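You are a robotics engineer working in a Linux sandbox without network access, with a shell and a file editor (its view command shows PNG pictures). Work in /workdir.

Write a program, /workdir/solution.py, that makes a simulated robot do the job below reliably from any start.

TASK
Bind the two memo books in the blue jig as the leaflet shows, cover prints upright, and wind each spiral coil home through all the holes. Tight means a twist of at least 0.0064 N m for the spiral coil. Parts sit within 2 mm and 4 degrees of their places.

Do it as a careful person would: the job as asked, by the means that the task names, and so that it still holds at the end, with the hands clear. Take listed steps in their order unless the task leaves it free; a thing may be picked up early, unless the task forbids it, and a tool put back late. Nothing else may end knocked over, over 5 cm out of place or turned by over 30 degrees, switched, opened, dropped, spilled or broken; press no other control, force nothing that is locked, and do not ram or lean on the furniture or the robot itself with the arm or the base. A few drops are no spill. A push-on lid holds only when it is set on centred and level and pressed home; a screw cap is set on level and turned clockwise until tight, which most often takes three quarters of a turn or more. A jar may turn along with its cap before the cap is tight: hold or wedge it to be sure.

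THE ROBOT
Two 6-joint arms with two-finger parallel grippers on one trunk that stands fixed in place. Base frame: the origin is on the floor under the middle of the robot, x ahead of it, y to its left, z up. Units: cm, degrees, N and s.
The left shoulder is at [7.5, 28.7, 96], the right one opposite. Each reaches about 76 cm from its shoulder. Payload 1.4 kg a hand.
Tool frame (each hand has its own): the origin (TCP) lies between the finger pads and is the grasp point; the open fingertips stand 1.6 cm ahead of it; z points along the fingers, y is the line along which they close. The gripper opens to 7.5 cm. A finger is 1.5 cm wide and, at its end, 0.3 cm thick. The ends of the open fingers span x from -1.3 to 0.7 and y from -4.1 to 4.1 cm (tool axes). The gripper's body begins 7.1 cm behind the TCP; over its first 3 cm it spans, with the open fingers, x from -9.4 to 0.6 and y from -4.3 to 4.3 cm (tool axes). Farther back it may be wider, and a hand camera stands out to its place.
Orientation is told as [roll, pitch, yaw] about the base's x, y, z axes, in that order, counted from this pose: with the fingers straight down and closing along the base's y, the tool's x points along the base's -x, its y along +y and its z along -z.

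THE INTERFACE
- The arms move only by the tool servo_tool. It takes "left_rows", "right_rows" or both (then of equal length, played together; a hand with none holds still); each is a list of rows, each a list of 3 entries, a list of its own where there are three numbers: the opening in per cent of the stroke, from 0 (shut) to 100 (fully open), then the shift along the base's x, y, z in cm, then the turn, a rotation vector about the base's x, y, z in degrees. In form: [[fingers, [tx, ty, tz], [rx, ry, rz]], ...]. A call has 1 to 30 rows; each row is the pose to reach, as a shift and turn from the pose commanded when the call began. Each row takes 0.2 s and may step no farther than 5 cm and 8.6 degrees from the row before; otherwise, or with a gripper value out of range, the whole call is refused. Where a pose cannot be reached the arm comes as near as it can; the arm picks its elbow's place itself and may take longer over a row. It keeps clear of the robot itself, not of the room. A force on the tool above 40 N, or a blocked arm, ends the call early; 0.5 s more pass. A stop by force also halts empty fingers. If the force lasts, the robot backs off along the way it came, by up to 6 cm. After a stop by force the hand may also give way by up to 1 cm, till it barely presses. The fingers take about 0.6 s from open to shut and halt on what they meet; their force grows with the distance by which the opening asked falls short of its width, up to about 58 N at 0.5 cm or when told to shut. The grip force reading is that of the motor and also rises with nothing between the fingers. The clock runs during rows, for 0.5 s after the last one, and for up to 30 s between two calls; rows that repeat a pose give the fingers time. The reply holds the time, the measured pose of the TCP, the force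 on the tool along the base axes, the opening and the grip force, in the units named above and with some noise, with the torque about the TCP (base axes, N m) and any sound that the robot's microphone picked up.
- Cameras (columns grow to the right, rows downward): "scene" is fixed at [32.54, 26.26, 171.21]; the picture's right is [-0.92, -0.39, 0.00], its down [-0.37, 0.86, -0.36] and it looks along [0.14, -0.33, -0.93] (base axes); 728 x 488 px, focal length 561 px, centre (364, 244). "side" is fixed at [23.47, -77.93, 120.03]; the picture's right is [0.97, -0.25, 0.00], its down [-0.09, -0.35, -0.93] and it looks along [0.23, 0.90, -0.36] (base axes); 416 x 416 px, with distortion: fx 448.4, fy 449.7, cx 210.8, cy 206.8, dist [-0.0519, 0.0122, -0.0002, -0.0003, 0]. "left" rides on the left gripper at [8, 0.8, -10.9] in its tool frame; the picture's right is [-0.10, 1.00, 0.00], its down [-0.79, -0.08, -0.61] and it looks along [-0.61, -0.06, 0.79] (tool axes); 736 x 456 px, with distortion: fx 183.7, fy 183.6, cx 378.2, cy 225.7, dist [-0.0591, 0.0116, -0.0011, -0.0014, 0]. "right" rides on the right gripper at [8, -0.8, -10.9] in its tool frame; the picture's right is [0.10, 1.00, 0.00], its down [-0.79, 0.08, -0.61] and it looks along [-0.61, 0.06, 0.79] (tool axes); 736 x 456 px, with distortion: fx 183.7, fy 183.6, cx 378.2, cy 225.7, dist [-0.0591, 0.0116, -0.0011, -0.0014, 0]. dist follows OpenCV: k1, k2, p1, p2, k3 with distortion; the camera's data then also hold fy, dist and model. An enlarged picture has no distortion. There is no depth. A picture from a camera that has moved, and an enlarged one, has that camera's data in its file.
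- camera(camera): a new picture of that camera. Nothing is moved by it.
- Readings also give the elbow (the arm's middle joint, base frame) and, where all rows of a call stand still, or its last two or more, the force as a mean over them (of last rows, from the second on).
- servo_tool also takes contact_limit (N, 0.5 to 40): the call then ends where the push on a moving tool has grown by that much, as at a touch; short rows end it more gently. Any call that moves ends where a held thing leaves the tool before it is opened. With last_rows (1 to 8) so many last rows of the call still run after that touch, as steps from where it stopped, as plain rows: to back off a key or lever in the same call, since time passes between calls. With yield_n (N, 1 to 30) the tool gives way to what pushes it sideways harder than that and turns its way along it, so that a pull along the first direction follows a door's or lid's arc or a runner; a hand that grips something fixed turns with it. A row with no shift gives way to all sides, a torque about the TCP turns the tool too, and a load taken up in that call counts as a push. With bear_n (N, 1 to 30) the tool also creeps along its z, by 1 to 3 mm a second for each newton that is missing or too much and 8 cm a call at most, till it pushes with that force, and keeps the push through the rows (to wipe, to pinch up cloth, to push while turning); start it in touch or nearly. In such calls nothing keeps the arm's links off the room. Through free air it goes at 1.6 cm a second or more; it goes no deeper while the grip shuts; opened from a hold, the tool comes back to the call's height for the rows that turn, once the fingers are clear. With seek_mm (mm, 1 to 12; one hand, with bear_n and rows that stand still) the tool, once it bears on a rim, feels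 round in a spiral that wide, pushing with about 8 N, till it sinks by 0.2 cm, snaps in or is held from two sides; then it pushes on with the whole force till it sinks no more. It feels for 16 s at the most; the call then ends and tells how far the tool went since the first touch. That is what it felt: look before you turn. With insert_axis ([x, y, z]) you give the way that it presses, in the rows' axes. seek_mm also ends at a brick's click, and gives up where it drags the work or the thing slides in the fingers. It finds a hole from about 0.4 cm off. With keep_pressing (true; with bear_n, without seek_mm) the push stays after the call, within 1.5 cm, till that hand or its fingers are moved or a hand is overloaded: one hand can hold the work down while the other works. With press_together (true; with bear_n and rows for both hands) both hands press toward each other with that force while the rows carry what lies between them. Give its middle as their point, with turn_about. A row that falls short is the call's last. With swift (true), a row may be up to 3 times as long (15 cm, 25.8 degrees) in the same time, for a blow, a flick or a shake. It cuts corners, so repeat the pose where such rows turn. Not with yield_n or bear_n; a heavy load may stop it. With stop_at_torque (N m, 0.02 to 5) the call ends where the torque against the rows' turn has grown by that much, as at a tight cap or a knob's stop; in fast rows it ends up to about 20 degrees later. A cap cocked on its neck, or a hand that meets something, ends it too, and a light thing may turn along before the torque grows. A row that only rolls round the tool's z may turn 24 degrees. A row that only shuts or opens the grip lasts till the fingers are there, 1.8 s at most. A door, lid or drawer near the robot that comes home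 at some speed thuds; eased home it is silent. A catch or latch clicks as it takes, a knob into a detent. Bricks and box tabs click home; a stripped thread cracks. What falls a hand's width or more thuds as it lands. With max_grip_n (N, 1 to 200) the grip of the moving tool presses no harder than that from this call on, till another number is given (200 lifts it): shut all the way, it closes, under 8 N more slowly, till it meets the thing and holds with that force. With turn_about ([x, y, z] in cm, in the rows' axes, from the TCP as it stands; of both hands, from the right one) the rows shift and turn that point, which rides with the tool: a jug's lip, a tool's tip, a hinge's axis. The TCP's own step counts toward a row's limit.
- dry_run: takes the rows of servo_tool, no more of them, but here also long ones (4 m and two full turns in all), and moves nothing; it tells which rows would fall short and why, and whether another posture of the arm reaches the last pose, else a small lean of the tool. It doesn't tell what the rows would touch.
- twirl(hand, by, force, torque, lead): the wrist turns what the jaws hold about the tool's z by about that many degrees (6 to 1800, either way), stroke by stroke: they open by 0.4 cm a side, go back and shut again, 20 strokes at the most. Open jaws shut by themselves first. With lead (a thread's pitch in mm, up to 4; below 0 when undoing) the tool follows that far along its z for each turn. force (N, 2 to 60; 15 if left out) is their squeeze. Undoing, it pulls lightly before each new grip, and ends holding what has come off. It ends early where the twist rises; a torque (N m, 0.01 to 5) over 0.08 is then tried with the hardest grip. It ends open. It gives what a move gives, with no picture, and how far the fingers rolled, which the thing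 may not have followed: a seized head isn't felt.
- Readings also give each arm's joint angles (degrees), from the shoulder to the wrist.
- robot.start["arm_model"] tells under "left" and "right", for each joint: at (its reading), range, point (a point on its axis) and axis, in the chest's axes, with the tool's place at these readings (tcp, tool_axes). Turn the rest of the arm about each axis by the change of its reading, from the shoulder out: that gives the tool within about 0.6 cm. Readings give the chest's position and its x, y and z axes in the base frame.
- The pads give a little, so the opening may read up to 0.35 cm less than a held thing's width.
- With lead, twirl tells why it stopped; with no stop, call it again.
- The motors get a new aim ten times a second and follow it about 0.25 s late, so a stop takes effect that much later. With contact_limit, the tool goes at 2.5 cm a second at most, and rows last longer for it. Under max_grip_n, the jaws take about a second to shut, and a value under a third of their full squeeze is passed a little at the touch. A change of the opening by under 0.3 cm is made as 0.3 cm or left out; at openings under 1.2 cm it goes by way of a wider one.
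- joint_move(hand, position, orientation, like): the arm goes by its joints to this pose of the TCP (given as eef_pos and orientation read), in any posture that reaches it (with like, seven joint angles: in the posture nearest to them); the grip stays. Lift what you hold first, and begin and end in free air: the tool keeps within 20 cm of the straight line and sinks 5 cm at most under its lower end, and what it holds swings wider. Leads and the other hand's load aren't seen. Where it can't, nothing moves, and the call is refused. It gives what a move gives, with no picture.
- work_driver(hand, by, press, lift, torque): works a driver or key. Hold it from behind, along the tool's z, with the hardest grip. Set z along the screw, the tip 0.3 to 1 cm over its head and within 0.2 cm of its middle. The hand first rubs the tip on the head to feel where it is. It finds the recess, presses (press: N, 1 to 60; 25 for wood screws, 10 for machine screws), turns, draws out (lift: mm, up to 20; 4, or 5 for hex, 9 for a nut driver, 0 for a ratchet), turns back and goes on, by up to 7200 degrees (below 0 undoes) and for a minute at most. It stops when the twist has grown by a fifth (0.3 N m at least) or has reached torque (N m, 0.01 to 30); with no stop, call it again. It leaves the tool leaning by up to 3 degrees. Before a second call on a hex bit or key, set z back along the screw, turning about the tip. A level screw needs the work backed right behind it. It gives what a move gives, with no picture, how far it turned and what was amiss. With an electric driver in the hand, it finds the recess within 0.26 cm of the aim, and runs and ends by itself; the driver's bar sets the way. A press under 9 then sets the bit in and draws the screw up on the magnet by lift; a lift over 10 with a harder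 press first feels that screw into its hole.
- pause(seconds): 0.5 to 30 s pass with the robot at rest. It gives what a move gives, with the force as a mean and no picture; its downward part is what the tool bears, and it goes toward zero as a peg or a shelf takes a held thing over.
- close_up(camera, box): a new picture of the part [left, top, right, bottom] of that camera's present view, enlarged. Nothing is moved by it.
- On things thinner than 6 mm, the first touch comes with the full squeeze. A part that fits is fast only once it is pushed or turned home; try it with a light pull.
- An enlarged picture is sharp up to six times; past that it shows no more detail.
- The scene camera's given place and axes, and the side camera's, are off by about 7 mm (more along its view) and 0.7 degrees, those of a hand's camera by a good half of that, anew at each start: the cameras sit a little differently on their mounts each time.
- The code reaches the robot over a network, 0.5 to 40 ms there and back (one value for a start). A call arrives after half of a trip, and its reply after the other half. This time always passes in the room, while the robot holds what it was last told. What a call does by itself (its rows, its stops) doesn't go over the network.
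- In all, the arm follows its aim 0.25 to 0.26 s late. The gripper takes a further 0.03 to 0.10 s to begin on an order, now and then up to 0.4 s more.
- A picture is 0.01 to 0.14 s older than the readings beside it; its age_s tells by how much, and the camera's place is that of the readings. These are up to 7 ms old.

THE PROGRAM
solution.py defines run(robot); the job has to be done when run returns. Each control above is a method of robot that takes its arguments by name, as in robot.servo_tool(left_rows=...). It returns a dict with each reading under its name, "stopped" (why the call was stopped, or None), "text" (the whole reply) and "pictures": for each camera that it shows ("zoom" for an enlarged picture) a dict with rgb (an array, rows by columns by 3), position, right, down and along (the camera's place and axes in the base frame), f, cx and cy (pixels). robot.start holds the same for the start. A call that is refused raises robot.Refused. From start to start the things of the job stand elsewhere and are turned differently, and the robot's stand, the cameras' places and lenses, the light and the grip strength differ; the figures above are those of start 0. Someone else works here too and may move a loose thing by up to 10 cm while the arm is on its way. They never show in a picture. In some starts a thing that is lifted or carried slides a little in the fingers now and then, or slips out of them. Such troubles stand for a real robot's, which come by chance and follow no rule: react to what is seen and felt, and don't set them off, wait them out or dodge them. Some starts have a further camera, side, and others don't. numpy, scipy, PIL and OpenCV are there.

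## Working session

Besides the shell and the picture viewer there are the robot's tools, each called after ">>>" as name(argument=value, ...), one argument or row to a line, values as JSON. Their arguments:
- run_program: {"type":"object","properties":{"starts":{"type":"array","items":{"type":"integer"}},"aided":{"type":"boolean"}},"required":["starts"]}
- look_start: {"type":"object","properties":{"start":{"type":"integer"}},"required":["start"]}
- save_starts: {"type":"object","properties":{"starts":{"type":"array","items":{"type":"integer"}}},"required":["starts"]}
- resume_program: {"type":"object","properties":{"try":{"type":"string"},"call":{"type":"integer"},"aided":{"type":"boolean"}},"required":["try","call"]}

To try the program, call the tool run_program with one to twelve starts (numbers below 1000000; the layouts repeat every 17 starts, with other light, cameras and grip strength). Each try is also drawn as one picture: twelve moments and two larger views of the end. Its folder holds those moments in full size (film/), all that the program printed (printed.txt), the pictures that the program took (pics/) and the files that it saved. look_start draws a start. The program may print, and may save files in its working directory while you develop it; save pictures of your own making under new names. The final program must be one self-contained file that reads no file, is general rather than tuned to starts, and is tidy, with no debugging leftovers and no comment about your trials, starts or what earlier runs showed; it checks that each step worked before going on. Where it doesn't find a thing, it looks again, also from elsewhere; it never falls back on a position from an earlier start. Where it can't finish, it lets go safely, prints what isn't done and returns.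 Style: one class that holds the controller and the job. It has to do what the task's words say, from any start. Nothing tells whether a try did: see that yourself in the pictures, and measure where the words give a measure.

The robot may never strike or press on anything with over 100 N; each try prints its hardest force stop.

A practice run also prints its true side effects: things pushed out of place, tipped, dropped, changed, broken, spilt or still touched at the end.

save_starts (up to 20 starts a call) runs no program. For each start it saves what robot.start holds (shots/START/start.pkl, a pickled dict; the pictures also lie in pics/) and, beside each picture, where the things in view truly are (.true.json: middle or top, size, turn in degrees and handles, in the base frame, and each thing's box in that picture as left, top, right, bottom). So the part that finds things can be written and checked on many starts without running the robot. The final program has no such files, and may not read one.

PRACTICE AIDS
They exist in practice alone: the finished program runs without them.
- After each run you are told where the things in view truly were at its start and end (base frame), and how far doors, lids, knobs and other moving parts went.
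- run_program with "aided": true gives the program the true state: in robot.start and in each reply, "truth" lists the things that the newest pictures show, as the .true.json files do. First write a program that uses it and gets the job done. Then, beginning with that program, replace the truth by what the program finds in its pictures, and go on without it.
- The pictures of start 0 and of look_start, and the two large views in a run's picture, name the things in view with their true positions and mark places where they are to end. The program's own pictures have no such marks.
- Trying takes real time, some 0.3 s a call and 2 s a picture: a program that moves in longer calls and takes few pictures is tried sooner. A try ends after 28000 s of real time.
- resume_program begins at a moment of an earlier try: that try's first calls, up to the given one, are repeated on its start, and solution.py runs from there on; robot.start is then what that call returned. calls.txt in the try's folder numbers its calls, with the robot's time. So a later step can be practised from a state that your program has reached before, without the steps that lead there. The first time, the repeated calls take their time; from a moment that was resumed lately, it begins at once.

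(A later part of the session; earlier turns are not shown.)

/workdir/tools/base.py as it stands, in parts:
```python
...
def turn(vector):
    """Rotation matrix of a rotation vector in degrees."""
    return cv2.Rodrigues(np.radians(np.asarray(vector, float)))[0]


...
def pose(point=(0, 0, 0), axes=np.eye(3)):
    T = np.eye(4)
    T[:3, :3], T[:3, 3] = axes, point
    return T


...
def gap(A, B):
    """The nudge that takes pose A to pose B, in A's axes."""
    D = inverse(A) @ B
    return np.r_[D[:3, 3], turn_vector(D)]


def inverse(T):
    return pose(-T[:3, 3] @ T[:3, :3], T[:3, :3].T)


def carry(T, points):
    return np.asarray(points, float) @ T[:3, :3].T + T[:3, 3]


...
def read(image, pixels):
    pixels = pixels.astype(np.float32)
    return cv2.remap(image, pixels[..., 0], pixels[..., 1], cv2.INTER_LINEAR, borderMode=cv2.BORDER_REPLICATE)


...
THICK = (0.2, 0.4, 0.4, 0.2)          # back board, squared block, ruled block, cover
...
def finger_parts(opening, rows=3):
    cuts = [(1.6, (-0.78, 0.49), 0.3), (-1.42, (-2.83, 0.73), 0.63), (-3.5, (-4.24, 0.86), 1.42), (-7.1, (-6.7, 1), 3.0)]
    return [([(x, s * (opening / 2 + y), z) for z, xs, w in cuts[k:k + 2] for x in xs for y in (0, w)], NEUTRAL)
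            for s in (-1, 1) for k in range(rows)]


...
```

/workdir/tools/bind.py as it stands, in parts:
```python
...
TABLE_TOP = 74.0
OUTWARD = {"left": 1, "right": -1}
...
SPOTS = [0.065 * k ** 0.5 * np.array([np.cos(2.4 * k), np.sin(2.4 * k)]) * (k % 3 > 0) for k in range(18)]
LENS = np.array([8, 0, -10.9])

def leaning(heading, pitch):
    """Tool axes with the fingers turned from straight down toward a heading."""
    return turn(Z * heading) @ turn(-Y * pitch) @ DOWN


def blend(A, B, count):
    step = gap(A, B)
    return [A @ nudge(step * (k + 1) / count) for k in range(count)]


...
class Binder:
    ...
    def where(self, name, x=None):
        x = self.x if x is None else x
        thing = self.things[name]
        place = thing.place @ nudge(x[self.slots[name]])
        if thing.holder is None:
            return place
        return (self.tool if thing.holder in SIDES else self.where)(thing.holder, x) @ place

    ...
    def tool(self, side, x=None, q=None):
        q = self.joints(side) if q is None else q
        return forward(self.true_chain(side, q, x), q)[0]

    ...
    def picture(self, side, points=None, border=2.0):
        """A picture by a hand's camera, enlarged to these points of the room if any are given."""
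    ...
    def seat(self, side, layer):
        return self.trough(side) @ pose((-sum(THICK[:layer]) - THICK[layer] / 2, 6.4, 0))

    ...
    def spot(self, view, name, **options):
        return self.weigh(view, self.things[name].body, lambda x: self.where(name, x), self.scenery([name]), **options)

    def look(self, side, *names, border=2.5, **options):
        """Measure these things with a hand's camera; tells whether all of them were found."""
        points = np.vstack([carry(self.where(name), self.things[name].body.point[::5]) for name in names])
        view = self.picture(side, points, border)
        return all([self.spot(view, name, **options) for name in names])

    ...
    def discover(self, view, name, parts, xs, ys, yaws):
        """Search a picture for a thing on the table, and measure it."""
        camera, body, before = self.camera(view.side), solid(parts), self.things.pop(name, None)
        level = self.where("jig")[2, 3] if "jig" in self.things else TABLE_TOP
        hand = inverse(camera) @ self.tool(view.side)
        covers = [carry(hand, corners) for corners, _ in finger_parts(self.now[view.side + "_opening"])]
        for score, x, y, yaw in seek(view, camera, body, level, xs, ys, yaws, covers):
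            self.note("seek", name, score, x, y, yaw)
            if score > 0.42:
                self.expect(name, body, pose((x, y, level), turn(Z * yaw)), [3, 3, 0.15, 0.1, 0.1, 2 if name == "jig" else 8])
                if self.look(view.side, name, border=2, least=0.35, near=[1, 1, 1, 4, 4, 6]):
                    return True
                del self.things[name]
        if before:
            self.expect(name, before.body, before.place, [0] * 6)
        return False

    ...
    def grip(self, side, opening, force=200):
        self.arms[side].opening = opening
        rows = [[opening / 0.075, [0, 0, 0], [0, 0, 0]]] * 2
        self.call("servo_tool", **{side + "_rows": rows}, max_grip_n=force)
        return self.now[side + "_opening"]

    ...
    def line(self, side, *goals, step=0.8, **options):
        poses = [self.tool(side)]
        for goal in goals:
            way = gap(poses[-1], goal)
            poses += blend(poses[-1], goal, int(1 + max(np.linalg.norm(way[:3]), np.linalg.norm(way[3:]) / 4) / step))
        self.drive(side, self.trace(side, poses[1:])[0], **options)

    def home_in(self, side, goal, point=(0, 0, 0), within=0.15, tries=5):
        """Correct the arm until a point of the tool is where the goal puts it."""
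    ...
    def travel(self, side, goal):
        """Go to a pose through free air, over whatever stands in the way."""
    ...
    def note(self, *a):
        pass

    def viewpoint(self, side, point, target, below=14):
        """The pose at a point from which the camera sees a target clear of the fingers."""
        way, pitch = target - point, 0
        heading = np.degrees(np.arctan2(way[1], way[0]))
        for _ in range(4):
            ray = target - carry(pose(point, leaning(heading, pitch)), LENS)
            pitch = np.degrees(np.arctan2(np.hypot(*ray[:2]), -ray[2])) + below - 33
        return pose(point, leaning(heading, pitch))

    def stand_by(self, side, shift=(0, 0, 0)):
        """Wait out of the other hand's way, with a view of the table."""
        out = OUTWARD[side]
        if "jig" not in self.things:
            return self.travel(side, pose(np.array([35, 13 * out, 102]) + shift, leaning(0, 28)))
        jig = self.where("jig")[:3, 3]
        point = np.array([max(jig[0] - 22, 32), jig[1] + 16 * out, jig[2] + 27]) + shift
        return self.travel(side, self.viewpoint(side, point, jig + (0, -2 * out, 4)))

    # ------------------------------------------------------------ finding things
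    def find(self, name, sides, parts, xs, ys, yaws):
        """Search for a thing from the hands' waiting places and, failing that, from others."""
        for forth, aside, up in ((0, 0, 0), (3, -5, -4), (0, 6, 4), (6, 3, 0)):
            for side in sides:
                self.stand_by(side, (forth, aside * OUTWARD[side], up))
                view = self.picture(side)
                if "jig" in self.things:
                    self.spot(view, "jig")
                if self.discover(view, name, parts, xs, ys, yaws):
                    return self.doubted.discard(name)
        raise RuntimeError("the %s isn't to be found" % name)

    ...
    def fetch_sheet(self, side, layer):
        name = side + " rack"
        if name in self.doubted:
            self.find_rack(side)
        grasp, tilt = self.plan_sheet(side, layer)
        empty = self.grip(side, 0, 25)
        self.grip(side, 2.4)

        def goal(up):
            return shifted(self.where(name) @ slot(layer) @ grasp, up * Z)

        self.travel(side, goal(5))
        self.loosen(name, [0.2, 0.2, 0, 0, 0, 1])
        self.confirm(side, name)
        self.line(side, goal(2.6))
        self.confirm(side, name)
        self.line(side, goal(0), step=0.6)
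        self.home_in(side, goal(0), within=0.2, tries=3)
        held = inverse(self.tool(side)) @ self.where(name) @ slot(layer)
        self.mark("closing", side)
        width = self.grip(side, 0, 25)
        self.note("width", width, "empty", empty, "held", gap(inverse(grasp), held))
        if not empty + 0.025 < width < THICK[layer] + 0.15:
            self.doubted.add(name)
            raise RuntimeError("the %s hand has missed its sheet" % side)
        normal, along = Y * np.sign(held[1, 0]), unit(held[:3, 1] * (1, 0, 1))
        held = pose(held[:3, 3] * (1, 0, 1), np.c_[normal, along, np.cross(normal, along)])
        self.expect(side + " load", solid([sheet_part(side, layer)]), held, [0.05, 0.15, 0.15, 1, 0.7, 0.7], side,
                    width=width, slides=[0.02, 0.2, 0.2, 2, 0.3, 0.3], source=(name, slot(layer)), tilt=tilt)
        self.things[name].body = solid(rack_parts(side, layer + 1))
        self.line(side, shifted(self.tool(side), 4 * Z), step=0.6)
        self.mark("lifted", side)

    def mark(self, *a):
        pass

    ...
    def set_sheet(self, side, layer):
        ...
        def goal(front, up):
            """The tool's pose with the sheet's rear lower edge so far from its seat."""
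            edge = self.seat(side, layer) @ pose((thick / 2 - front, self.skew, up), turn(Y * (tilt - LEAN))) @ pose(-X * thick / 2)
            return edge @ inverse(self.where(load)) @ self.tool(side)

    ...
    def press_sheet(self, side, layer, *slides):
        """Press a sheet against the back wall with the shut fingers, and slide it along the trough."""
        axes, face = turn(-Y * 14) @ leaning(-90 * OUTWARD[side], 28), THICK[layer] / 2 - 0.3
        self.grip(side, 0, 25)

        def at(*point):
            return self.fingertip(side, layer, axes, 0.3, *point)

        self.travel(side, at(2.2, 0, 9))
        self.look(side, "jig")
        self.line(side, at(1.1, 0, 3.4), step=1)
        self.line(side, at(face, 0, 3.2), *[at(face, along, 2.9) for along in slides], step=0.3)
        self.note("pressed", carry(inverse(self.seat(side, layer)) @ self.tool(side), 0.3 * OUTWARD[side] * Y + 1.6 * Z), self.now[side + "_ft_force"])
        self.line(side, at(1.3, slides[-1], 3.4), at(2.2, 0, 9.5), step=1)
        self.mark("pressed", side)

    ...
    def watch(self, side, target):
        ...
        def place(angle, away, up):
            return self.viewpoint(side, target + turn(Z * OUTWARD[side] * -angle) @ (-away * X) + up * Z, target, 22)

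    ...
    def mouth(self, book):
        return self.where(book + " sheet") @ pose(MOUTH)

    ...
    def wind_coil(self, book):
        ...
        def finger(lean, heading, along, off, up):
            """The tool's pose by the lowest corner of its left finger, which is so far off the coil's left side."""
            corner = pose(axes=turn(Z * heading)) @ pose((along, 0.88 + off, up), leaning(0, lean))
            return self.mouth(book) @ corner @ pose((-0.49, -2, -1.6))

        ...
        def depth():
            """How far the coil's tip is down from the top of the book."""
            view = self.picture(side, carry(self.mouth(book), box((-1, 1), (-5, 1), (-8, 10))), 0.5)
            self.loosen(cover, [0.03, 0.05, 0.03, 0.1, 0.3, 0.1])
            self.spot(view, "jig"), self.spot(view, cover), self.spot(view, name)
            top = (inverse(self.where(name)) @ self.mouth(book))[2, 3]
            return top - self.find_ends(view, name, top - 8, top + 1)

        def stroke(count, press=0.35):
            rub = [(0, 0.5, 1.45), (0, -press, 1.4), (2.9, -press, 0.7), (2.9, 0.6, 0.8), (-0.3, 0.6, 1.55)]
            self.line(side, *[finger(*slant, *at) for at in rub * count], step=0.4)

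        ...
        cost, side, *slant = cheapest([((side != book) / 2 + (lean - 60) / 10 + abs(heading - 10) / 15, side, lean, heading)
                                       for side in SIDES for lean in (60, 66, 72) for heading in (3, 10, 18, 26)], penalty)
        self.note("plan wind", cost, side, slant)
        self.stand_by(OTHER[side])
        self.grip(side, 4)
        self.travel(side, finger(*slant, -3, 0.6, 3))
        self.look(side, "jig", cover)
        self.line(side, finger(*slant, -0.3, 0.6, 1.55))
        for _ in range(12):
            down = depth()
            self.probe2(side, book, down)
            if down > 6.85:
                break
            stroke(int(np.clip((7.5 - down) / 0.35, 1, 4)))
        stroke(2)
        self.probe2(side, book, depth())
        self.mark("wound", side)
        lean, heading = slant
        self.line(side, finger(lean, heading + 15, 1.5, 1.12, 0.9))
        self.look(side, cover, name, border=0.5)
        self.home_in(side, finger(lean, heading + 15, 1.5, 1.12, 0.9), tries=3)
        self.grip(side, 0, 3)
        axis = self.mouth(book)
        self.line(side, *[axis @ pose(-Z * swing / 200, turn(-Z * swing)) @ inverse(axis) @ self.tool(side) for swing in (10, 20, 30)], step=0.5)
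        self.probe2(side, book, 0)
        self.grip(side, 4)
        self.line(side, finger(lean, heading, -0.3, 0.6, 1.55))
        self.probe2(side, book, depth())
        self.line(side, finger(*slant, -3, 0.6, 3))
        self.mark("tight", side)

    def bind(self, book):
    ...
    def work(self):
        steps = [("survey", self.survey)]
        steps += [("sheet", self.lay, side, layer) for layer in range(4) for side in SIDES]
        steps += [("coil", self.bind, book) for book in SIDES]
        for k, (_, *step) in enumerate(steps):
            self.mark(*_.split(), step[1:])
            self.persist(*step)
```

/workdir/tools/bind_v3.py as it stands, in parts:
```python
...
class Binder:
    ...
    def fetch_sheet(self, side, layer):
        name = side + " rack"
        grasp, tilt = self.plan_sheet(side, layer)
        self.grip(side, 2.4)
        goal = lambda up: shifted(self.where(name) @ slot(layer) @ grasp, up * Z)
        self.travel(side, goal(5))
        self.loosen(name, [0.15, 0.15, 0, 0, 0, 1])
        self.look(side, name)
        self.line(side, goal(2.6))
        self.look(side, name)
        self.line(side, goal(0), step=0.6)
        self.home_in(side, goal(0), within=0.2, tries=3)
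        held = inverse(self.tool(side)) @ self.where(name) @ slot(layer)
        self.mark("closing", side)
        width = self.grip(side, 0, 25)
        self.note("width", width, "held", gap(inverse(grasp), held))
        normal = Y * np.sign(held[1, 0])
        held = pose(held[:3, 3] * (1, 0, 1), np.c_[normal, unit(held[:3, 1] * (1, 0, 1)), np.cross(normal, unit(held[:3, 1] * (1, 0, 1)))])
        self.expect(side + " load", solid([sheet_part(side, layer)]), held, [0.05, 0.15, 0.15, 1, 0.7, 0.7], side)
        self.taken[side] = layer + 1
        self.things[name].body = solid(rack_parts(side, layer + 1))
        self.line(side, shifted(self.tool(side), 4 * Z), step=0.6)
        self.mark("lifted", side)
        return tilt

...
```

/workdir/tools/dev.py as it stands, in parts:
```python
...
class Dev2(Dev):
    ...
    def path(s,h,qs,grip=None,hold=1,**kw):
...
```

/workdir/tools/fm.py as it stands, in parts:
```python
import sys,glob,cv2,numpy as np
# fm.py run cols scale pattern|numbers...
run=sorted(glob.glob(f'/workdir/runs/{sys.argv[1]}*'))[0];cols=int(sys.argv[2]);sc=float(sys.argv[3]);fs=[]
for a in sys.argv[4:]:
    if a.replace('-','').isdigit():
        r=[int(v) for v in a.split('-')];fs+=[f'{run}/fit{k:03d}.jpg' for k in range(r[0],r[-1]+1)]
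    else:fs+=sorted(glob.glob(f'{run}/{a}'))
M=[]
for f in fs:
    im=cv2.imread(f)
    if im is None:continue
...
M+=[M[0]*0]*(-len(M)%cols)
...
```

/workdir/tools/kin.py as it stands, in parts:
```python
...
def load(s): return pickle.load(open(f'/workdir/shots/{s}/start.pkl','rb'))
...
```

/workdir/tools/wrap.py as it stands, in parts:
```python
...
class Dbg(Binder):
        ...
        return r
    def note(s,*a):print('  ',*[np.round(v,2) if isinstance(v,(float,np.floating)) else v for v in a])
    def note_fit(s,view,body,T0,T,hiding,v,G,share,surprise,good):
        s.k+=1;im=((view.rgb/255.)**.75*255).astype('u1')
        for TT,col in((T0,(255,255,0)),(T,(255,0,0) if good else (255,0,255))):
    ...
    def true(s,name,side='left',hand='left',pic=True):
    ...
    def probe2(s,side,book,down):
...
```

```bash
cd /workdir; cat runs/041_start1/printed.txt | cut -c1-220; cat runs/041_start1/calls.txt | cut -c1-150 | sed -n 30,75p
```

```text
   travel left room 3.94 need 2.0 0 0 q [ 34.11   0.6   96.07  59.57 105.27  30.89]
   fit1 l other [ 0.63 -0.32 -0.8   0.65  0.35 -0.19] sd [0.01 0.01 0.01 0.11 0.15 0.14] share 0.93 surprise 16 
   travel right room 6.19 need 2.0 0 0 q [ 34.15   0.66  96.01  59.58 105.27  30.9 ]
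   fit2 r other [-0.02  0.38  0.38 -0.55  0.13  0.07] sd [0.01 0.01 0.02 0.18 0.19 0.24] share 0.73 surprise 5 
   travel left room 10.1 need 2.0 0 0 q [ 34.11   0.6   96.07  59.57 105.27  30.89]
   seek jig 0.81 51.0 5.6 0
   fit3 l jig [ 0.78 -0.18 -1.04  1.56  1.76 -0.37] sd [0.03 0.01 0.03 0.15 0.29 0.12] share 0.66 surprise 1 
   fit4 l jig [ 0.04  0.01  0.05 -0.04  0.13  0.02] sd [0.12 0.06 0.14 0.65 1.27 0.56] share 0.76 surprise 3 
   travel left room 9.58 need 2.0 0 0 q [ 20.22   9.49 108.47  34.2   68.77 -70.04]
   fit5 l jig [-0.46 -0.51 -0.21 -0.36  0.87 -0.09] sd [0.02 0.04 0.06 0.22 0.3  0.09] share 0.72 surprise 1 
   fit6 l other [ 0.08  0.01 -0.02  0.36 -0.64  0.03] sd [0.02 0.   0.04 0.11 0.25 0.16] share 0.68 surprise 12 
   travel left room 9.18 need 2.0 0 0 q [ 14.71 -20.24 119.03  48.73  74.61 -21.81]
   fit7 l jig [ 0.06  0.45 -0.3   0.26  0.39  0.27] sd [0.16 0.11 0.17 0.6  1.42 0.57] share 0.67 surprise 1 
   seek left rack 0.49 33.67 8.54 9
   fit8 l left rack [ 0.07 -0.81 -0.31  0.03 -0.11 12.08] sd [0.04 0.08 0.13 0.94 0.42 0.26] share 0.11 surprise 4 BAD
   seek left rack 0.48 32.87 7.74 27
   fit9 l left rack [ 0.2   0.03 -0.07  0.   -0.27  3.9 ] sd [0.02 0.07 0.13 0.87 0.35 0.24] share 0.07 surprise 1 BAD
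   seek left rack 0.48 37.67 24.54 -9
   fit10 l left rack [ 0.45  0.65 -0.05 -0.03 -0.11  2.09] sd [0.02 0.01 0.02 0.16 0.11 0.11] share 0.94 surprise 0 
   fit11 r jig [ 0.76  0.48 -0.42 -1.76  0.11  2.88] sd [0.2  0.1  0.22 0.79 1.71 0.78] share 0.56 surprise 3 
   travel right room 9.7 need 2.0 0 0 q [ 32.57  19.    96.79  31.75  75.33 -61.05]
   fit12 r jig [-1.    0.95  0.6  -0.35 -1.16 -1.04] sd [0.02 0.04 0.06 0.22 0.31 0.09] share 0.61 surprise 8 
   fit13 r other [ 0.02  0.03 -0.02  0.86 -0.07  0.02] sd [0.02 0.   0.04 0.12 0.31 0.14] share 0.72 surprise 11 
   travel right room 9.08 need 2.0 0 0 q [ 36.03 -13.34 114.01  41.72  88.28  -6.65]
   fit14 r jig [ 0.04  0.35  0.01 -0.06  0.07  0.31] sd [0.24 0.18 0.23 0.71 1.81 0.76] share 0.47 surprise 1 
   seek right rack 0.53 35.33 -16.56 -9
   fit15 r right rack [ 0.12 -0.27 -0.08  0.2  -0.45  6.05] sd [0.01 0.01 0.02 0.23 0.11 0.12] share 0.75 surprise 2 
   travel left room 10.07 need 2.0 0 0 q [ 14.3  -20.37 119.37  48.75  74.71 -21.9 ]
   fit16 l jig [ 0.04  0.01 -0.    0.03  0.07 -0.04] sd [0.16 0.11 0.17 0.61 1.54 0.59] share 0.68 surprise 0 
   seek peg board 0.89 35.38 8.76 -27
   fit17 l peg board [ 0.24 -0.03 -0.21  0.06  0.03  4.37] sd [0.07 0.04 0.11 0.64 0.7  0.43] share 0.35 surprise 2 
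   plan left 0 0.02 (-14, (28, 1, np.float64(3.5482030707552674)))
   travel left room 2.86 need 2.0 0 0 q [  0.03  29.47  93.93  61.86  62.22 -97.56]
   fit18 l left rack [ 0.01 -0.18  0.15 -0.06  0.16 -0.07] sd [0.01 0.01 0.02 0.14 0.11 0.07] share 0.61 surprise 0 
   fit19 l left rack [ 0.06 -0.15 -0.05 -0.03 -0.06 -0.31] sd [0.01 0.01 0.01 0.12 0.1  0.07] share 0.59 surprise 6 
== closing left call 38 t=47.6
   width 0.06 empty 0.0 held [-0.03 -0.21  0.01 -0.27  0.04  0.08]
== lifted left call 40 t=51.7
   travel left room 1.5 need 1.35 0 0 q [ 17.36  31.79  89.14  39.39  67.6  -72.22]
   fit20 l jig [-0.01 -0.35  0.26 -0.52 -0.17 -0.12] sd [0.01 0.01 0.05 0.21 0.17 0.06] share 0.74 surprise 1 
   fit21 r jig [-0.    0.   -0.01 -0.06  0.39 -0.18] sd [0.07 0.05 0.07 0.21 0.48 0.22] share 0.43 surprise 2 
   fit22 r left load [ 0.07 -0.31 -0.   -0.77 -0.33 -0.62] sd [0.29 0.4  0.36 0.69 0.58 0.55] share 0.72 surprise 4 
   fit23 l jig [-0.04  0.   -0.03  0.01  0.05 -0.  ] sd [0.01 0.02 0.05 0.23 0.17 0.07] share 0.76 surprise 0 
   fit24 l left load [-0.04  0.12 -0.02  0.05  0.14  0.55] sd [0.12 0.55 1.   3.73 0.72 0.39] share 0.97 surprise 2 
   fit25 r jig [-0.05 -0.02  0.02 -0.09  0.27 -0.01] sd [0.07 0.05 0.07 0.21 0.46 0.21] share 0.47 surprise 1 
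   fit26 r left load [ 0.01 -0.02 -0.07  0.36 -0.12 -0.15] sd [0.29 0.39 0.37 0.65 0.56 0.5 ] share 0.74 surprise 0 
== over left call 46 t=56.6
   down [ -0.12   0.09   0.08  -0.89 -28.4   -0.11] floor 0.1
== down left call 50 t=63.3
== laid left call 52 t=68.1
   travel left room 1.42 need 1.29 0 0 q [ 18.16  35.9   87.21  36.27  67.48 -70.86]
   fit27 l jig [ 0.05 -0.    0.09  0.18 -0.09 -0.  ] sd [0.01 0.02 0.07 0.33 0.32 0.07] share 0.62 surprise 1 
   pressed [-0.25 -0.57  2.6 ] [-7.4, 2.4, 2.0]
== pressed left call 58 t=78.6
   travel left room 3.21 need 1.97 0 0 q [ 14.81 -20.45 119.17  48.75  74.78 -21.31]
   fit28 l jig [ 0.06  0.4  -0.24  0.48  0.43  0.46] sd [0.05 0.03 0.05 0.17 0.31 0.15] share 0.56 surprise 2 
   fit29 l left sheet [-0.06  0.03 -0.03  0.02 -0.77  0.23] sd [0.87 0.34 0.25 0.93 3.09 2.6 ] share 0.92 surprise 1 
   error left 0 [ 0.02 -0.03]
   plan right 0 0.0 (-14, (28, 1, np.float64(4.495670401598137)))
   travel right room 2.86 need 2.0 0 0 q [ 15.39  20.54 106.41  43.8   65.66 -72.9 ]
   fit30 r right rack [-0.25  0.15 -0.03  0.44 -0.41 -0.09] sd [0.01 0.01 0.02 0.15 0.11 0.07] share 0.69 surprise 2 
   fit31 r right rack [-0.04  0.04 -0.06  0.06  0.04 -0.02] sd [0.01 0.01 0.02 0.14 0.1  0.07] share 0.67 surprise 1 
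== closing right call 69 t=98.2
   width 0.06 empty 0.06 held [-0.14  0.04  0.04  0.09  0.43 -0.45]
Traceback (most recent call last):
  File "solution.py", line 6, in run
    for side in SIDES:d.lay(side,layer)
                      ~~~~~^^^^^^^^^^^^
  File "/workdir/tools/bind.py", line 560, in lay
    self.fetch_sheet(side, layer)
    ~~~~~~~~~~~~~~~~^^^^^^^^^^^^^
  File "/workdir/tools/bind.py", line 476, in fetch_sheet
    raise RuntimeError("the %s hand has missed its sheet" % side)
RuntimeError: the right hand has missed its sheet
30 33.7 s close_up
31 36.1 s servo_tool
32 37.3 s servo_tool
33 42.7 s servo_tool
34 42.7 s close_up
35 44.4 s servo_tool
36 44.4 s close_up
37 46.5 s servo_tool
38 47.6 s servo_tool
39 49.4 s servo_tool
40 51.7 s servo_tool
41 54.6 s servo_tool
42 54.6 s close_up
43 54.8 s close_up
44 56.6 s servo_tool
45 56.6 s close_up
46 56.9 s close_up
47 58.3 s servo_tool
48 59.4 s servo_tool
49 60.5 s servo_tool
50 63.3 s servo_tool
51 64.4 s servo_tool
52 68.1 s servo_tool
53 69.5 s servo_tool
54 71.0 s servo_tool
55 71.0 s close_up
56 73.3 s servo_tool
57 75.9 s servo_tool
58 78.6 s servo_tool
59 83.4 s servo_tool
60 83.4 s close_up
61 86.0 s servo_tool
62 87.1 s servo_tool
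63 91.9 s servo_tool
64 91.9 s close_up
65 93.8 s servo_tool
66 93.9 s close_up
67 96.0 s servo_tool
68 97.1 s servo_tool
69 98.2 s servo_tool
70 99.9 s servo_tool
```

```bash
cd /workdir; grep -h "width" runs/0[2-4]*/printed.txt | cut -c1-100 | head -60; ls runs | tr '\n' ' '
```

```text
   width 0.07 held [-0.16 -0.07 -0.03 -0.04  0.42 -0.11]
   width 0.07 held [-0.03  0.17 -0.22  0.13  0.08  0.45]
   width 0.34 held [-0.07 -0.16  0.06 -0.04  0.18 -0.08]
   width 0.34 held [-0.18  0.09 -0.06 -0.12  0.27  0.1 ]
   width 0.34 held [-0.06 -0.03 -0.    0.08  0.04 -0.19]
   width 0.34 held [-0.08 -0.05 -0.06 -0.29  0.02  0.09]
   width 0.07 held [-0.05 -0.05  0.02 -0.03  0.16 -0.23]
   width 0.07 held [ 0.01  0.03 -0.04 -0.23  0.08  0.  ]
   width 1.73 [ -0.     0.1    0.07   0.72  -0.2  156.97]
   width 1.73 foot -0.48
   width 1.73 foot -0.35
   width 1.73 foot -0.3
   width 1.73 foot -0.15
   width 0.06 empty 0.0 held [-0.03 -0.21  0.01 -0.27  0.04  0.08]
   width 0.06 empty 0.06 held [-0.14  0.04  0.04  0.09  0.43 -0.45]
002_start0 003_start2 004_start2 005_start13 006_start9 007_start10 007_start4 007_start9 008_start2 009_start2 010_start2 011_start10 012_start10 013_start10 014_start10 015_start10 016_start10 017_start10 018_start10 019_start10 020_start10 021_start10 022_start10 023_start10 024_start10 025_start10 026_start10 027_start10 028_start10 029_start10 030_start10 031_start10 032_start10 032_start4 033_start10 034_start10 035_start10 036_start10 037_start10 038_start0 038_start15 039_start10 040_start10 041_start1 
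```

View /workdir/start0/pics/000_scene.png

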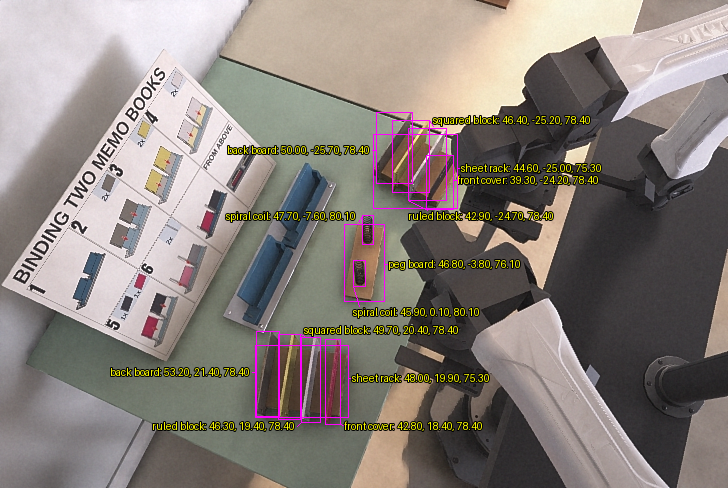

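```bash
cd /workdir; python3 - <<'E'
import json,glob,numpy as np
for s in range(17):
    T={}
    for f in glob.glob(f'shots/{s}/pics/*.true.json'):
        d=json.load(open(f))
        for t in (d if isinstance(d,list) else d.get('things',d)):
            T[(t['name'],tuple(t['centre']))]=t
    if s==0:print(list(T.values())[0])
    o=''
    for (n,c),t in sorted(T.items()):
        if n in('sheet rack','peg board'):
            o+=f" | {n[:3]} {c[:2]} {t.get('yaw')}"
            if n=='sheet rack':
                a=np.radians(t['yaw']);u=np.array([np.cos(a),np.sin(a)])
                L=sorted([((np.array(c2[:2])-c[:2])@u,n2[:2],round(t2['yaw']-t['yaw'])) for (n2,c2),t2 in T.items() if n2 not in('sheet rack','peg board','spiral coil') and np.hypot(c2[0]-c[0],c2[1]-c[1])<6.5])
                o+=' '+','.join(f'{b}{c}' for a,b,c in L)
    print(s,o)
E
```

```text
{'name': 'back board', 'centre': [53.2, 21.4, 78.4], 'size': [12.7, 0.2, 7.6], 'yaw': -74.0, 'tilt': 0, 'foot_top_z': [74.6, 82.2], 'box': [414, 251, 434, 265]}
0  | peg (46.8, -3.8) -77.0 | she (44.6, -25.0) -98.0 ru0,ba0,fr0,sq0 | she (48.0, 19.9) -74.0 sq0,ba0,fr0,ru0
1  | peg (34.8, 8.7) -113.0 | she (34.8, -16.6) -93.0 ba0,fr0,ru0,sq0 | she (37.5, 25.6) -96.0 fr0,ru0,sq0,ba0
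2  | peg (26.6, 12.7) -83.0 | she (30.1, 32.7) -87.0 ba0,sq0,ru0,fr0 | she (30.4, -9.2) -71.0 sq0,ru0,fr0,ba0
3  | peg (34.1, 6.7) -119.0 | she (38.5, 24.8) -103.0 sq0,ru0,fr0,ba0 | she (41.0, -11.3) -63.0 ba0,ru0,sq0,fr0
4  | peg (44.0, 7.0) -98.0 | she (44.3, 31.7) -87.0 ba0,sq0,ru0,fr0 | she (50.8, -11.0) -80.0 ba0,ru0,sq0,fr0
5  | peg (41.4, 0.0) -84.0 | she (33.7, 18.2) -77.0 sq0,ba0,fr0,ru0 | she (33.8, -17.1) -82.0 sq0,fr0,ba0,ru0
6  | peg (43.8, 3.5) -56.0 | she (43.3, -16.5) -100.0 fr0,ba0,sq0,ru0 | she (51.9, 30.3) -63.0 fr0,ru0,sq0,ba0
7  | peg (34.6, 11.7) -100.0 | she (32.0, -11.7) -126.0 fr0,sq0,ru0,ba0 | she (34.5, 32.9) -101.0 ba0,fr0,ru0,sq0
8  | peg (48.1, 12.4) -87.0 | she (43.1, -6.3) -89.0 ru0,ba0,fr0,sq0 | she (53.2, 36.3) -86.0 ru0,ba0,fr0,sq0
9  | peg (41.6, 13.4) -81.0 | she (38.2, 29.7) -88.0 sq0,ba0,fr0,ru0 | she (38.6, -19.4) -86.0 ru0,sq0,fr0,ba0
10  | peg (39.6, 11.5) -62.0 | she (37.3, 28.9) -106.0 sq0,ru0,ba0,fr0 | she (37.8, -5.7) -87.0 sq0,ru0,fr0,ba0
11  | peg (35.7, -1.3) -127.0 | she (39.2, -17.7) -99.0 ba0,ru0,sq0,fr0 | she (41.7, 28.1) -74.0 ba0,ru0,sq0,fr0
12  | peg (37.6, -7.7) -67.0 | she (34.1, 27.2) -96.0 ru0,sq0,ba0,fr0 | she (34.4, -25.1) -100.0 ba0,sq0,ru0,fr0
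13  | peg (38.4, 18.1) -105.0 | she (38.8, -0.4) -88.0 ba0,fr0,ru0,sq0 | she (43.1, 38.7) -104.0 fr0,ru0,sq0,ba0
14  | peg (43.4, 3.1) -99.0 | she (39.7, -12.2) -93.0 fr0,ru0,sq0,ba0 | she (40.1, 24.3) -101.0 ba0,fr0,ru0,sq0
15  | peg (41.2, 5.0) -96.0 | she (44.4, -18.3) -81.0 ba0,fr0,sq0,ru0 | she (50.4, 21.9) -65.0 fr0,sq0,ru0,ba0
16  | peg (33.1, 15.5) -56.0 | she (35.2, -13.4) -112.0 sq0,fr0,ru0,ba0 | she (38.8, 32.9) -60.0 fr0,ba0,sq0,ru0
```

```bash
cd /workdir; python3 - <<'E'
import json,glob,numpy as np
for s in range(17):
    T={}
    for f in glob.glob(f'shots/{s}/pics/*.true.json'):
        d=json.load(open(f))
        for t in (d if isinstance(d,list) else d.get('things',d)):
            T[(t['name'],tuple(t['centre']))]=t
    o=''
    for (n,c),t in sorted(T.items()):
        if n in('sheet rack',):
                a=np.radians(t['yaw']);u=np.array([-np.sin(a),np.cos(a)]);v=np.array([np.cos(a),np.sin(a)])
                L=sorted([((np.array(c2[:2])-c[:2])@u,n2[:2],(np.array(c2[:2])-c[:2])@v) for (n2,c2),t2 in T.items() if n2 not in('sheet rack','peg board','spiral coil') and np.hypot(c2[0]-c[0],c2[1]-c[1])<6.5])
                o+=' | '+','.join(f'{b}{a:.1f}/{c:.1f}' for a,b,c in L)
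    print(s,o)
E
cat tools/t_seek.py | head -40
```

```text
0  | fr-5.4/-0.1,ru-1.7/-0.1,sq1.8/-0.1,ba5.4/-0.1 | fr-5.4/0.0,ru-1.8/0.0,sq1.8/-0.0,ba5.4/-0.0
1  | fr-5.4/-0.0,ru-1.8/-0.0,sq1.8/0.0,ba5.4/-0.1 | fr-5.4/-0.0,ru-1.8/-0.0,sq1.8/0.0,ba5.3/0.0
2  | fr-5.4/0.0,ru-1.8/0.0,sq1.8/-0.0,ba5.4/-0.0 | fr-5.4/0.0,ru-1.8/0.0,sq1.8/-0.0,ba5.4/0.1
3  | fr-5.4/-0.1,ru-1.8/-0.1,sq1.8/-0.1,ba5.4/-0.0 | fr-5.4/0.0,ru-1.8/-0.0,sq1.8/0.0,ba5.4/-0.0
4  | fr-5.4/0.0,ru-1.8/0.0,sq1.8/-0.0,ba5.4/-0.0 | fr-5.4/0.1,ru-1.8/-0.0,sq1.7/-0.0,ba5.4/-0.1
5  | fr-5.4/-0.0,ru-1.7/0.0,sq1.9/-0.1,ba5.5/-0.1 | fr-5.4/-0.1,ru-1.8/-0.1,sq1.7/-0.1,ba5.4/-0.1
6  | fr-5.4/-0.1,ru-1.7/-0.0,sq1.8/-0.0,ba5.5/-0.1 | fr-5.5/-0.1,ru-1.9/-0.1,sq1.8/0.0,ba5.4/0.0
7  | fr-5.4/-0.1,ru-1.9/-0.0,sq1.7/-0.0,ba5.4/0.1 | fr-5.4/0.0,ru-1.8/0.0,sq1.8/0.0,ba5.4/-0.0
8  | fr-5.4/0.0,ru-1.8/-0.0,sq1.8/0.0,ba5.4/-0.0 | fr-5.4/0.0,ru-1.8/-0.0,sq1.8/0.0,ba5.4/-0.0
9  | fr-5.4/0.0,ru-1.8/0.0,sq1.8/-0.0,ba5.4/-0.0 | fr-5.4/0.0,ru-1.8/-0.0,sq1.7/0.0,ba5.3/0.1
10  | fr-5.4/0.1,ru-1.8/-0.0,sq1.9/-0.0,ba5.4/0.0 | fr-5.4/0.0,ru-1.8/0.0,sq1.8/-0.0,ba5.4/0.1
11  | fr-5.5/0.1,ru-1.8/-0.0,sq1.7/0.0,ba5.4/-0.0 | fr-5.4/-0.1,ru-1.8/-0.1,sq1.8/-0.1,ba5.3/-0.1
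12  | fr-5.4/0.1,ru-1.8/-0.0,sq1.8/0.0,ba5.4/0.0 | fr-5.4/0.0,ru-1.8/0.0,sq1.8/-0.0,ba5.4/-0.0
13  | fr-5.4/-0.1,ru-1.8/-0.1,sq1.8/-0.0,ba5.4/-0.1 | fr-5.5/-0.1,ru-1.9/-0.0,sq1.7/-0.0,ba5.4/0.0
14  | fr-5.4/-0.1,ru-1.8/-0.1,sq1.8/-0.1,ba5.4/-0.1 | fr-5.4/0.0,ru-1.8/0.0,sq1.8/0.0,ba5.4/-0.0
15  | fr-5.4/-0.0,ru-1.7/0.0,sq1.8/-0.0,ba5.5/-0.0 | fr-5.4/0.0,ru-1.8/0.0,sq1.7/0.0,ba5.4/0.1
16  | fr-5.4/-0.1,ru-1.7/-0.0,sq1.8/-0.1,ba5.4/-0.0 | fr-5.4/-0.0,ru-1.7/0.0,sq1.8/0.0,ba5.4/0.0
from t_jig import *
from kin import load
import json
def truth(k):
    T=[]
    for f in glob.glob(f'/workdir/shots/{k}/pics/*.true.json'):
        T+=[t for t in json.load(open(f))['things'] if not any(t['centre']==u['centre'] and t['name']==u['name'] for u in T)]
    R=sorted([t for t in T if t['name']=='sheet rack'],key=lambda t:-t['centre'][1]);P=[t for t in T if t['name']=='peg board']
    return [np.r_[t['centre'][:2],t['yaw']+90] for t in R+P]
if __name__=='__main__':
  B={'jig':JIG,'left':solid(rack_parts('left',0)),'right':solid(rack_parts('right',0)),'pegs':solid(board_parts())}
  Js=[]
  for k in range(17):
    st=load(k);tr=truth(k);out=[]
    for cam in sys.argv[1:]:
        v=view_of(st['pictures'][cam]);g=np.array([(x,y,74) for x in np.arange(34,60,.7) for y in np.arange(-20,30,.7)])
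        v.table=table_chroma(v,carry(inverse(v.place),g));t=time.time()
        j=seek(v,v.place,JIG,74,(35,72),(-15,28),[-4,0,4])[0];J=np.array(j[1:3]);s=f'{k} {cam} J {np.array(j)}'
        C=inverse(v.place);W=pose((*J,74),turn(Z*j[3]));x,G,sh=settle([(v,JIG,lambda x:C@W@nudge(x),lambda x:[])],np.zeros(6),np.diag([1.5,1.5,.3,.6,.6,3])**2)
        J=(W@nudge(x))[:2,3];s+=f' -> {J} {sh:.2f}';out.append(J)
        for n,ys,T in(('left',(5,40),tr[0]),('right',(-42,0),tr[1]),('pegs',(-25,25),tr[2])):
            r=seek(v,v.place,B[n],74,(J[0]-30,J[0]-4),J[1]+np.array(ys),np.arange(-54,55,9))
            s+=f' | {n} {r[0][0]:.2f}/{r[1][0]:.2f} {np.array(r[0][1:])-T}'
        print(s,round(time.time()-t,1))
    Js.append(np.mean(out,0))
  pickle.dump(Js,open('Js.pkl','wb'))
```

```bash
cd /workdir; ls runs/041_start1/pics | head -40 | tr '\n' ' '; python3 tools/fm.py 041 2 1 7 14
```

```text
000_left.json 000_left.png 000_right.json 000_right.png 000_scene.json 000_scene.png 000_side.json 000_side.png 002_left.json 002_left.png 003_zoom.json 003_zoom.png 005_right.json 005_right.png 006_zoom.json 006_zoom.png 009_left.json 009_left.png 010_zoom.json 010_zoom.png 011_left.json 011_left.png 014_zoom.json 014_zoom.png 016_zoom.json 016_zoom.png 019_left.json 019_left.png 020_zoom.json 020_zoom.png 021_zoom.json 021_zoom.png 022_zoom.json 022_zoom.png 023_right.json 023_right.png 026_zoom.json 026_zoom.png 028_zoom.json 028_zoom.png 
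```

View /workdir/v/a.png

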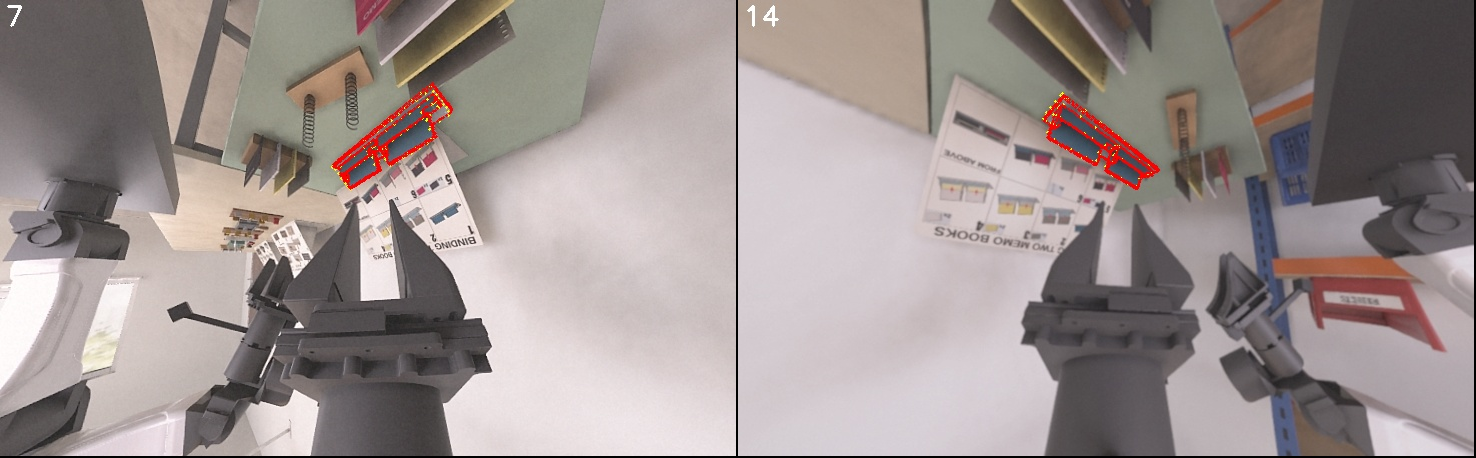

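```bash
cd /workdir/tools; cp bind.py bind_v4.py; python3 - <<'E'
s=open('bind.py').read()
def rep(a,b,n=1):
    global s
    assert s.count(a)>=1,a
    if n==1: assert s.count(a)==1,a
    s=s.replace(a,b)
rep('''    def viewpoint(self, side, point, target, below=14):
        """The pose at a point from which the camera sees a target clear of the fingers."""
        way, pitch = target - point, 0
        heading = np.degrees(np.arctan2(way[1], way[0]))
        for _ in range(4):
            ray = target - carry(pose(point, leaning(heading, pitch)), LENS)
            pitch = np.degrees(np.arctan2(np.hypot(*ray[:2]), -ray[2])) + below - 33
        return pose(point, leaning(heading, pitch))

    def stand_by(self, side, shift=(0, 0, 0)):
        """Wait out of the other hand's way, with a view of the table."""
        out = OUTWARD[side]
        if "jig" not in self.things:
            return self.travel(side, pose(np.array([35, 13 * out, 102]) + shift, leaning(0, 28)))
        jig = self.where("jig")[:3, 3]
        point = np.array([max(jig[0] - 22, 32), jig[1] + 16 * out, jig[2] + 27]) + shift
        return self.travel(side, self.viewpoint(side, point, jig + (0, -2 * out, 4)))
''','''    def waiting_place(self, side):
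        if "jig" not in self.things:
            return np.array([35, 13 * OUTWARD[side], TABLE_TOP + 28])
        x, y, z = self.where("jig")[:3, 3]
        return np.array([max(x - 22, 32), y + 16 * OUTWARD[side], z + 27])

    def stand_by(self, side):
        """Wait out of the other hand's way, with a view of the jig."""
        point = self.waiting_place(side)
        target = carry(self.where("jig"), (0, -2 * OUTWARD[side], 4)) if "jig" in self.things else point + (20, 0, -28)
        self.travel(side, viewpoint(point, target))
''')
rep('''def blend(A, B, count):''','''def viewpoint(point, target, below=14, heading=None):
    """The pose at a point from which a hand's camera sees a target, so many degrees clear of the fingers."""
    way, pitch = target - point, 0
    heading = np.degrees(np.arctan2(way[1], way[0])) if heading is None else heading
    for _ in range(4):
        ray = (target - carry(pose(point, leaning(heading, pitch)), LENS)) @ turn(Z * heading)
        pitch = np.degrees(np.arctan2(ray[0], -ray[2])) + below - 33
    return pose(point, leaning(heading, pitch))


def blend(A, B, count):''')
rep("return self.viewpoint(side, target + turn","return viewpoint(target + turn")
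rep('''        """Search for a thing from the hands' waiting places and, failing that, from others."""
        for forth, aside, up in ((0, 0, 0), (3, -5, -4), (0, 6, 4), (6, 3, 0)):
            for side in sides:
                self.stand_by(side, (forth, aside * OUTWARD[side], up))
                view = self.picture(side)
                if "jig" in self.things:
                    self.spot(view, "jig")
                if self.discover(view, name, parts, xs, ys, yaws):
                    return self.doubted.discard(name)
''','''        """Search a part of the table for a thing, from one place after another."""
        middle = np.array([np.mean(xs), np.mean(ys), TABLE_TOP])
        for forth, aside, up in ((-2, 0, 0), (3, -5, -4), (-2, 6, 4), (6, 3, 0)):
            for side in sides:
                point = self.waiting_place(side) + (forth, aside * OUTWARD[side], up)
                self.travel(side, viewpoint(point, middle, heading=0))
                view = self.picture(side)
                if "jig" in self.things:
                    self.spot(view, "jig")
                found = self.discover(view, name, parts, xs, ys, yaws)
                self.stand_by(side)
                if found:
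                    return self.doubted.discard(name)
''')
rep('''        covers = [carry(hand, corners) for corners, _ in finger_parts(self.now[view.side + "_opening"])]
''','''        covers = [carry(hand, corners) for corners, _ in finger_parts(self.now[view.side + "_opening"])]
        covers += [carry(inverse(camera) @ self.where(known), thing.body.corners)
                   for known, thing in self.things.items() if known not in self.doubted]
''')
rep('''        empty = self.grip(side, 0, 25)
''','')
rep('''        self.note("width", width, "empty", empty, "held", gap(inverse(grasp), held))
        if not empty + 0.025 < width < THICK[layer] + 0.15:
            self.doubted.add(name)
            raise RuntimeError("the %s hand has missed its sheet" % side)
''','''        self.note("width", width, "held", gap(inverse(grasp), held))
        if not THICK[layer] - 0.17 < width < THICK[layer] + 0.15:
            self.doubted.add(name)
            raise RuntimeError("the %s hand has missed its sheet" % side)
''')
rep('''self.note("pressed", carry(inverse(self.seat(side, layer)) @ self.tool(side), 0.3 * OUTWARD[side] * Y + 1.6 * Z), self.now[side + "_ft_force"])''',
'''self.note("pressed", carry(inverse(self.seat(side, layer)) @ self.tool(side), 0.3 * OUTWARD[side] * Y + 1.6 * Z), self.now[side + "_ft_force"], self.now[side + "_opening"])''')
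rep("self.skew, up)","0.1, up)")
rep('''        for _ in range(12):
            down = depth()
            self.probe2(side, book, down)
            if down > 6.85:
                break
            stroke(int(np.clip((7.5 - down) / 0.35, 1, 4)))
        stroke(2)
        self.probe2(side, book, depth())
        self.mark("wound", side)
        lean, heading = slant
        self.line(side, finger(lean, heading + 15, 1.5, 1.12, 0.9))
        self.look(side, cover, name, border=0.5)
        self.home_in(side, finger(lean, heading + 15, 1.5, 1.12, 0.9), tries=3)
        self.grip(side, 0, 3)
        axis = self.mouth(book)
        self.line(side, *[axis @ pose(-Z * swing / 200, turn(-Z * swing)) @ inverse(axis) @ self.tool(side) for swing in (10, 20, 30)], step=0.5)
        self.probe2(side, book, 0)
        self.grip(side, 4)
        self.line(side, finger(lean, heading, -0.3, 0.6, 1.55))
        self.probe2(side, book, depth())
        self.line(side, finger(*slant, -3, 0.6, 3))
        self.mark("tight", side)
''','''        down, press = depth(), 0.35
        while down < HOME - 0.25:
            self.probe2(side, book, down)
            if press > 0.65:
                raise RuntimeError("the coil of the %s book doesn't turn" % book)
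            count, before = int(np.clip((HOME + 0.4 - down) / 0.35, 1, 4)), down
            stroke(count, press)
            down = depth()
            press += 0.08 * (down < before + 0.12 * count)
        stroke(2, press)
        self.probe2(side, book, depth())
        self.mark("wound", side)
        twist()
        twist()
        self.line(side, finger(*slant, -0.3, 0.6, 1.55))
        down = depth()
        self.probe2(side, book, down)
        self.line(side, finger(*slant, -3, 0.6, 3))
        self.mark("tight", side)
        if down < HOME - 0.25:
            raise RuntimeError("the coil of the %s book isn't home" % book)
''')
rep('''        def stroke(count, press=0.35):''','''        def twist():
            """Turn the coil in a grip so light that the fingers slide once it is tight."""
            astride = finger(slant[0], slant[1] + 15, 1.5, 1.12, 0.9)
            self.line(side, astride)
            self.look(side, cover, name, border=0.5)
            self.home_in(side, finger(slant[0], slant[1] + 15, 1.5, 1.12, 0.9), tries=3)
            self.note("twist width", self.grip(side, 0, 3))
            hold = inverse(self.mouth(book)) @ self.tool(side)
            self.line(side, *[self.mouth(book) @ pose(-Z * swing / 200, turn(-Z * swing)) @ hold for swing in (10, 20, 30)], step=0.5)
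            self.probe2(side, book, 0)
            self.grip(side, 4)

        def stroke(count, press):''')
rep('''LENS = np.array''','''HOME = 7.1
LENS = np.array''')
open('bind.py','w').write(s)
w=open('wrap.py').read()
w=w.replace("KEEP=","LOG=open('log.txt','w',buffering=1)\nimport builtins\ndef print(*a):builtins.print(*a,file=LOG)\nKEEP=")
w=w.replace("    def note(s,*a):print(","    def note(s,*a):\n        if a[0]=='TROUBLE':builtins.print('call',s.n,*a)\n        print(")
open('wrap.py','w').write(w)
E
cat > lg.sh <<'E'
#!/bin/bash
# lg.sh run : short log
cat /workdir/runs/$1*/log.txt | grep -v -e '   fit.*[0-9] $' -e travel -e resid | cut -c1-${2:-200}
E
cat > ../solution.py <<'E'
import sys; sys.path.insert(0,'/workdir/tools')
from wrap import *
import builtins
def run(robot):
    d=Dbg(robot)
    try:d.work()
    except RuntimeError as e:builtins.print('FAILED',e)
E
python3 -c "import bind"
```

```text
(no output)
```

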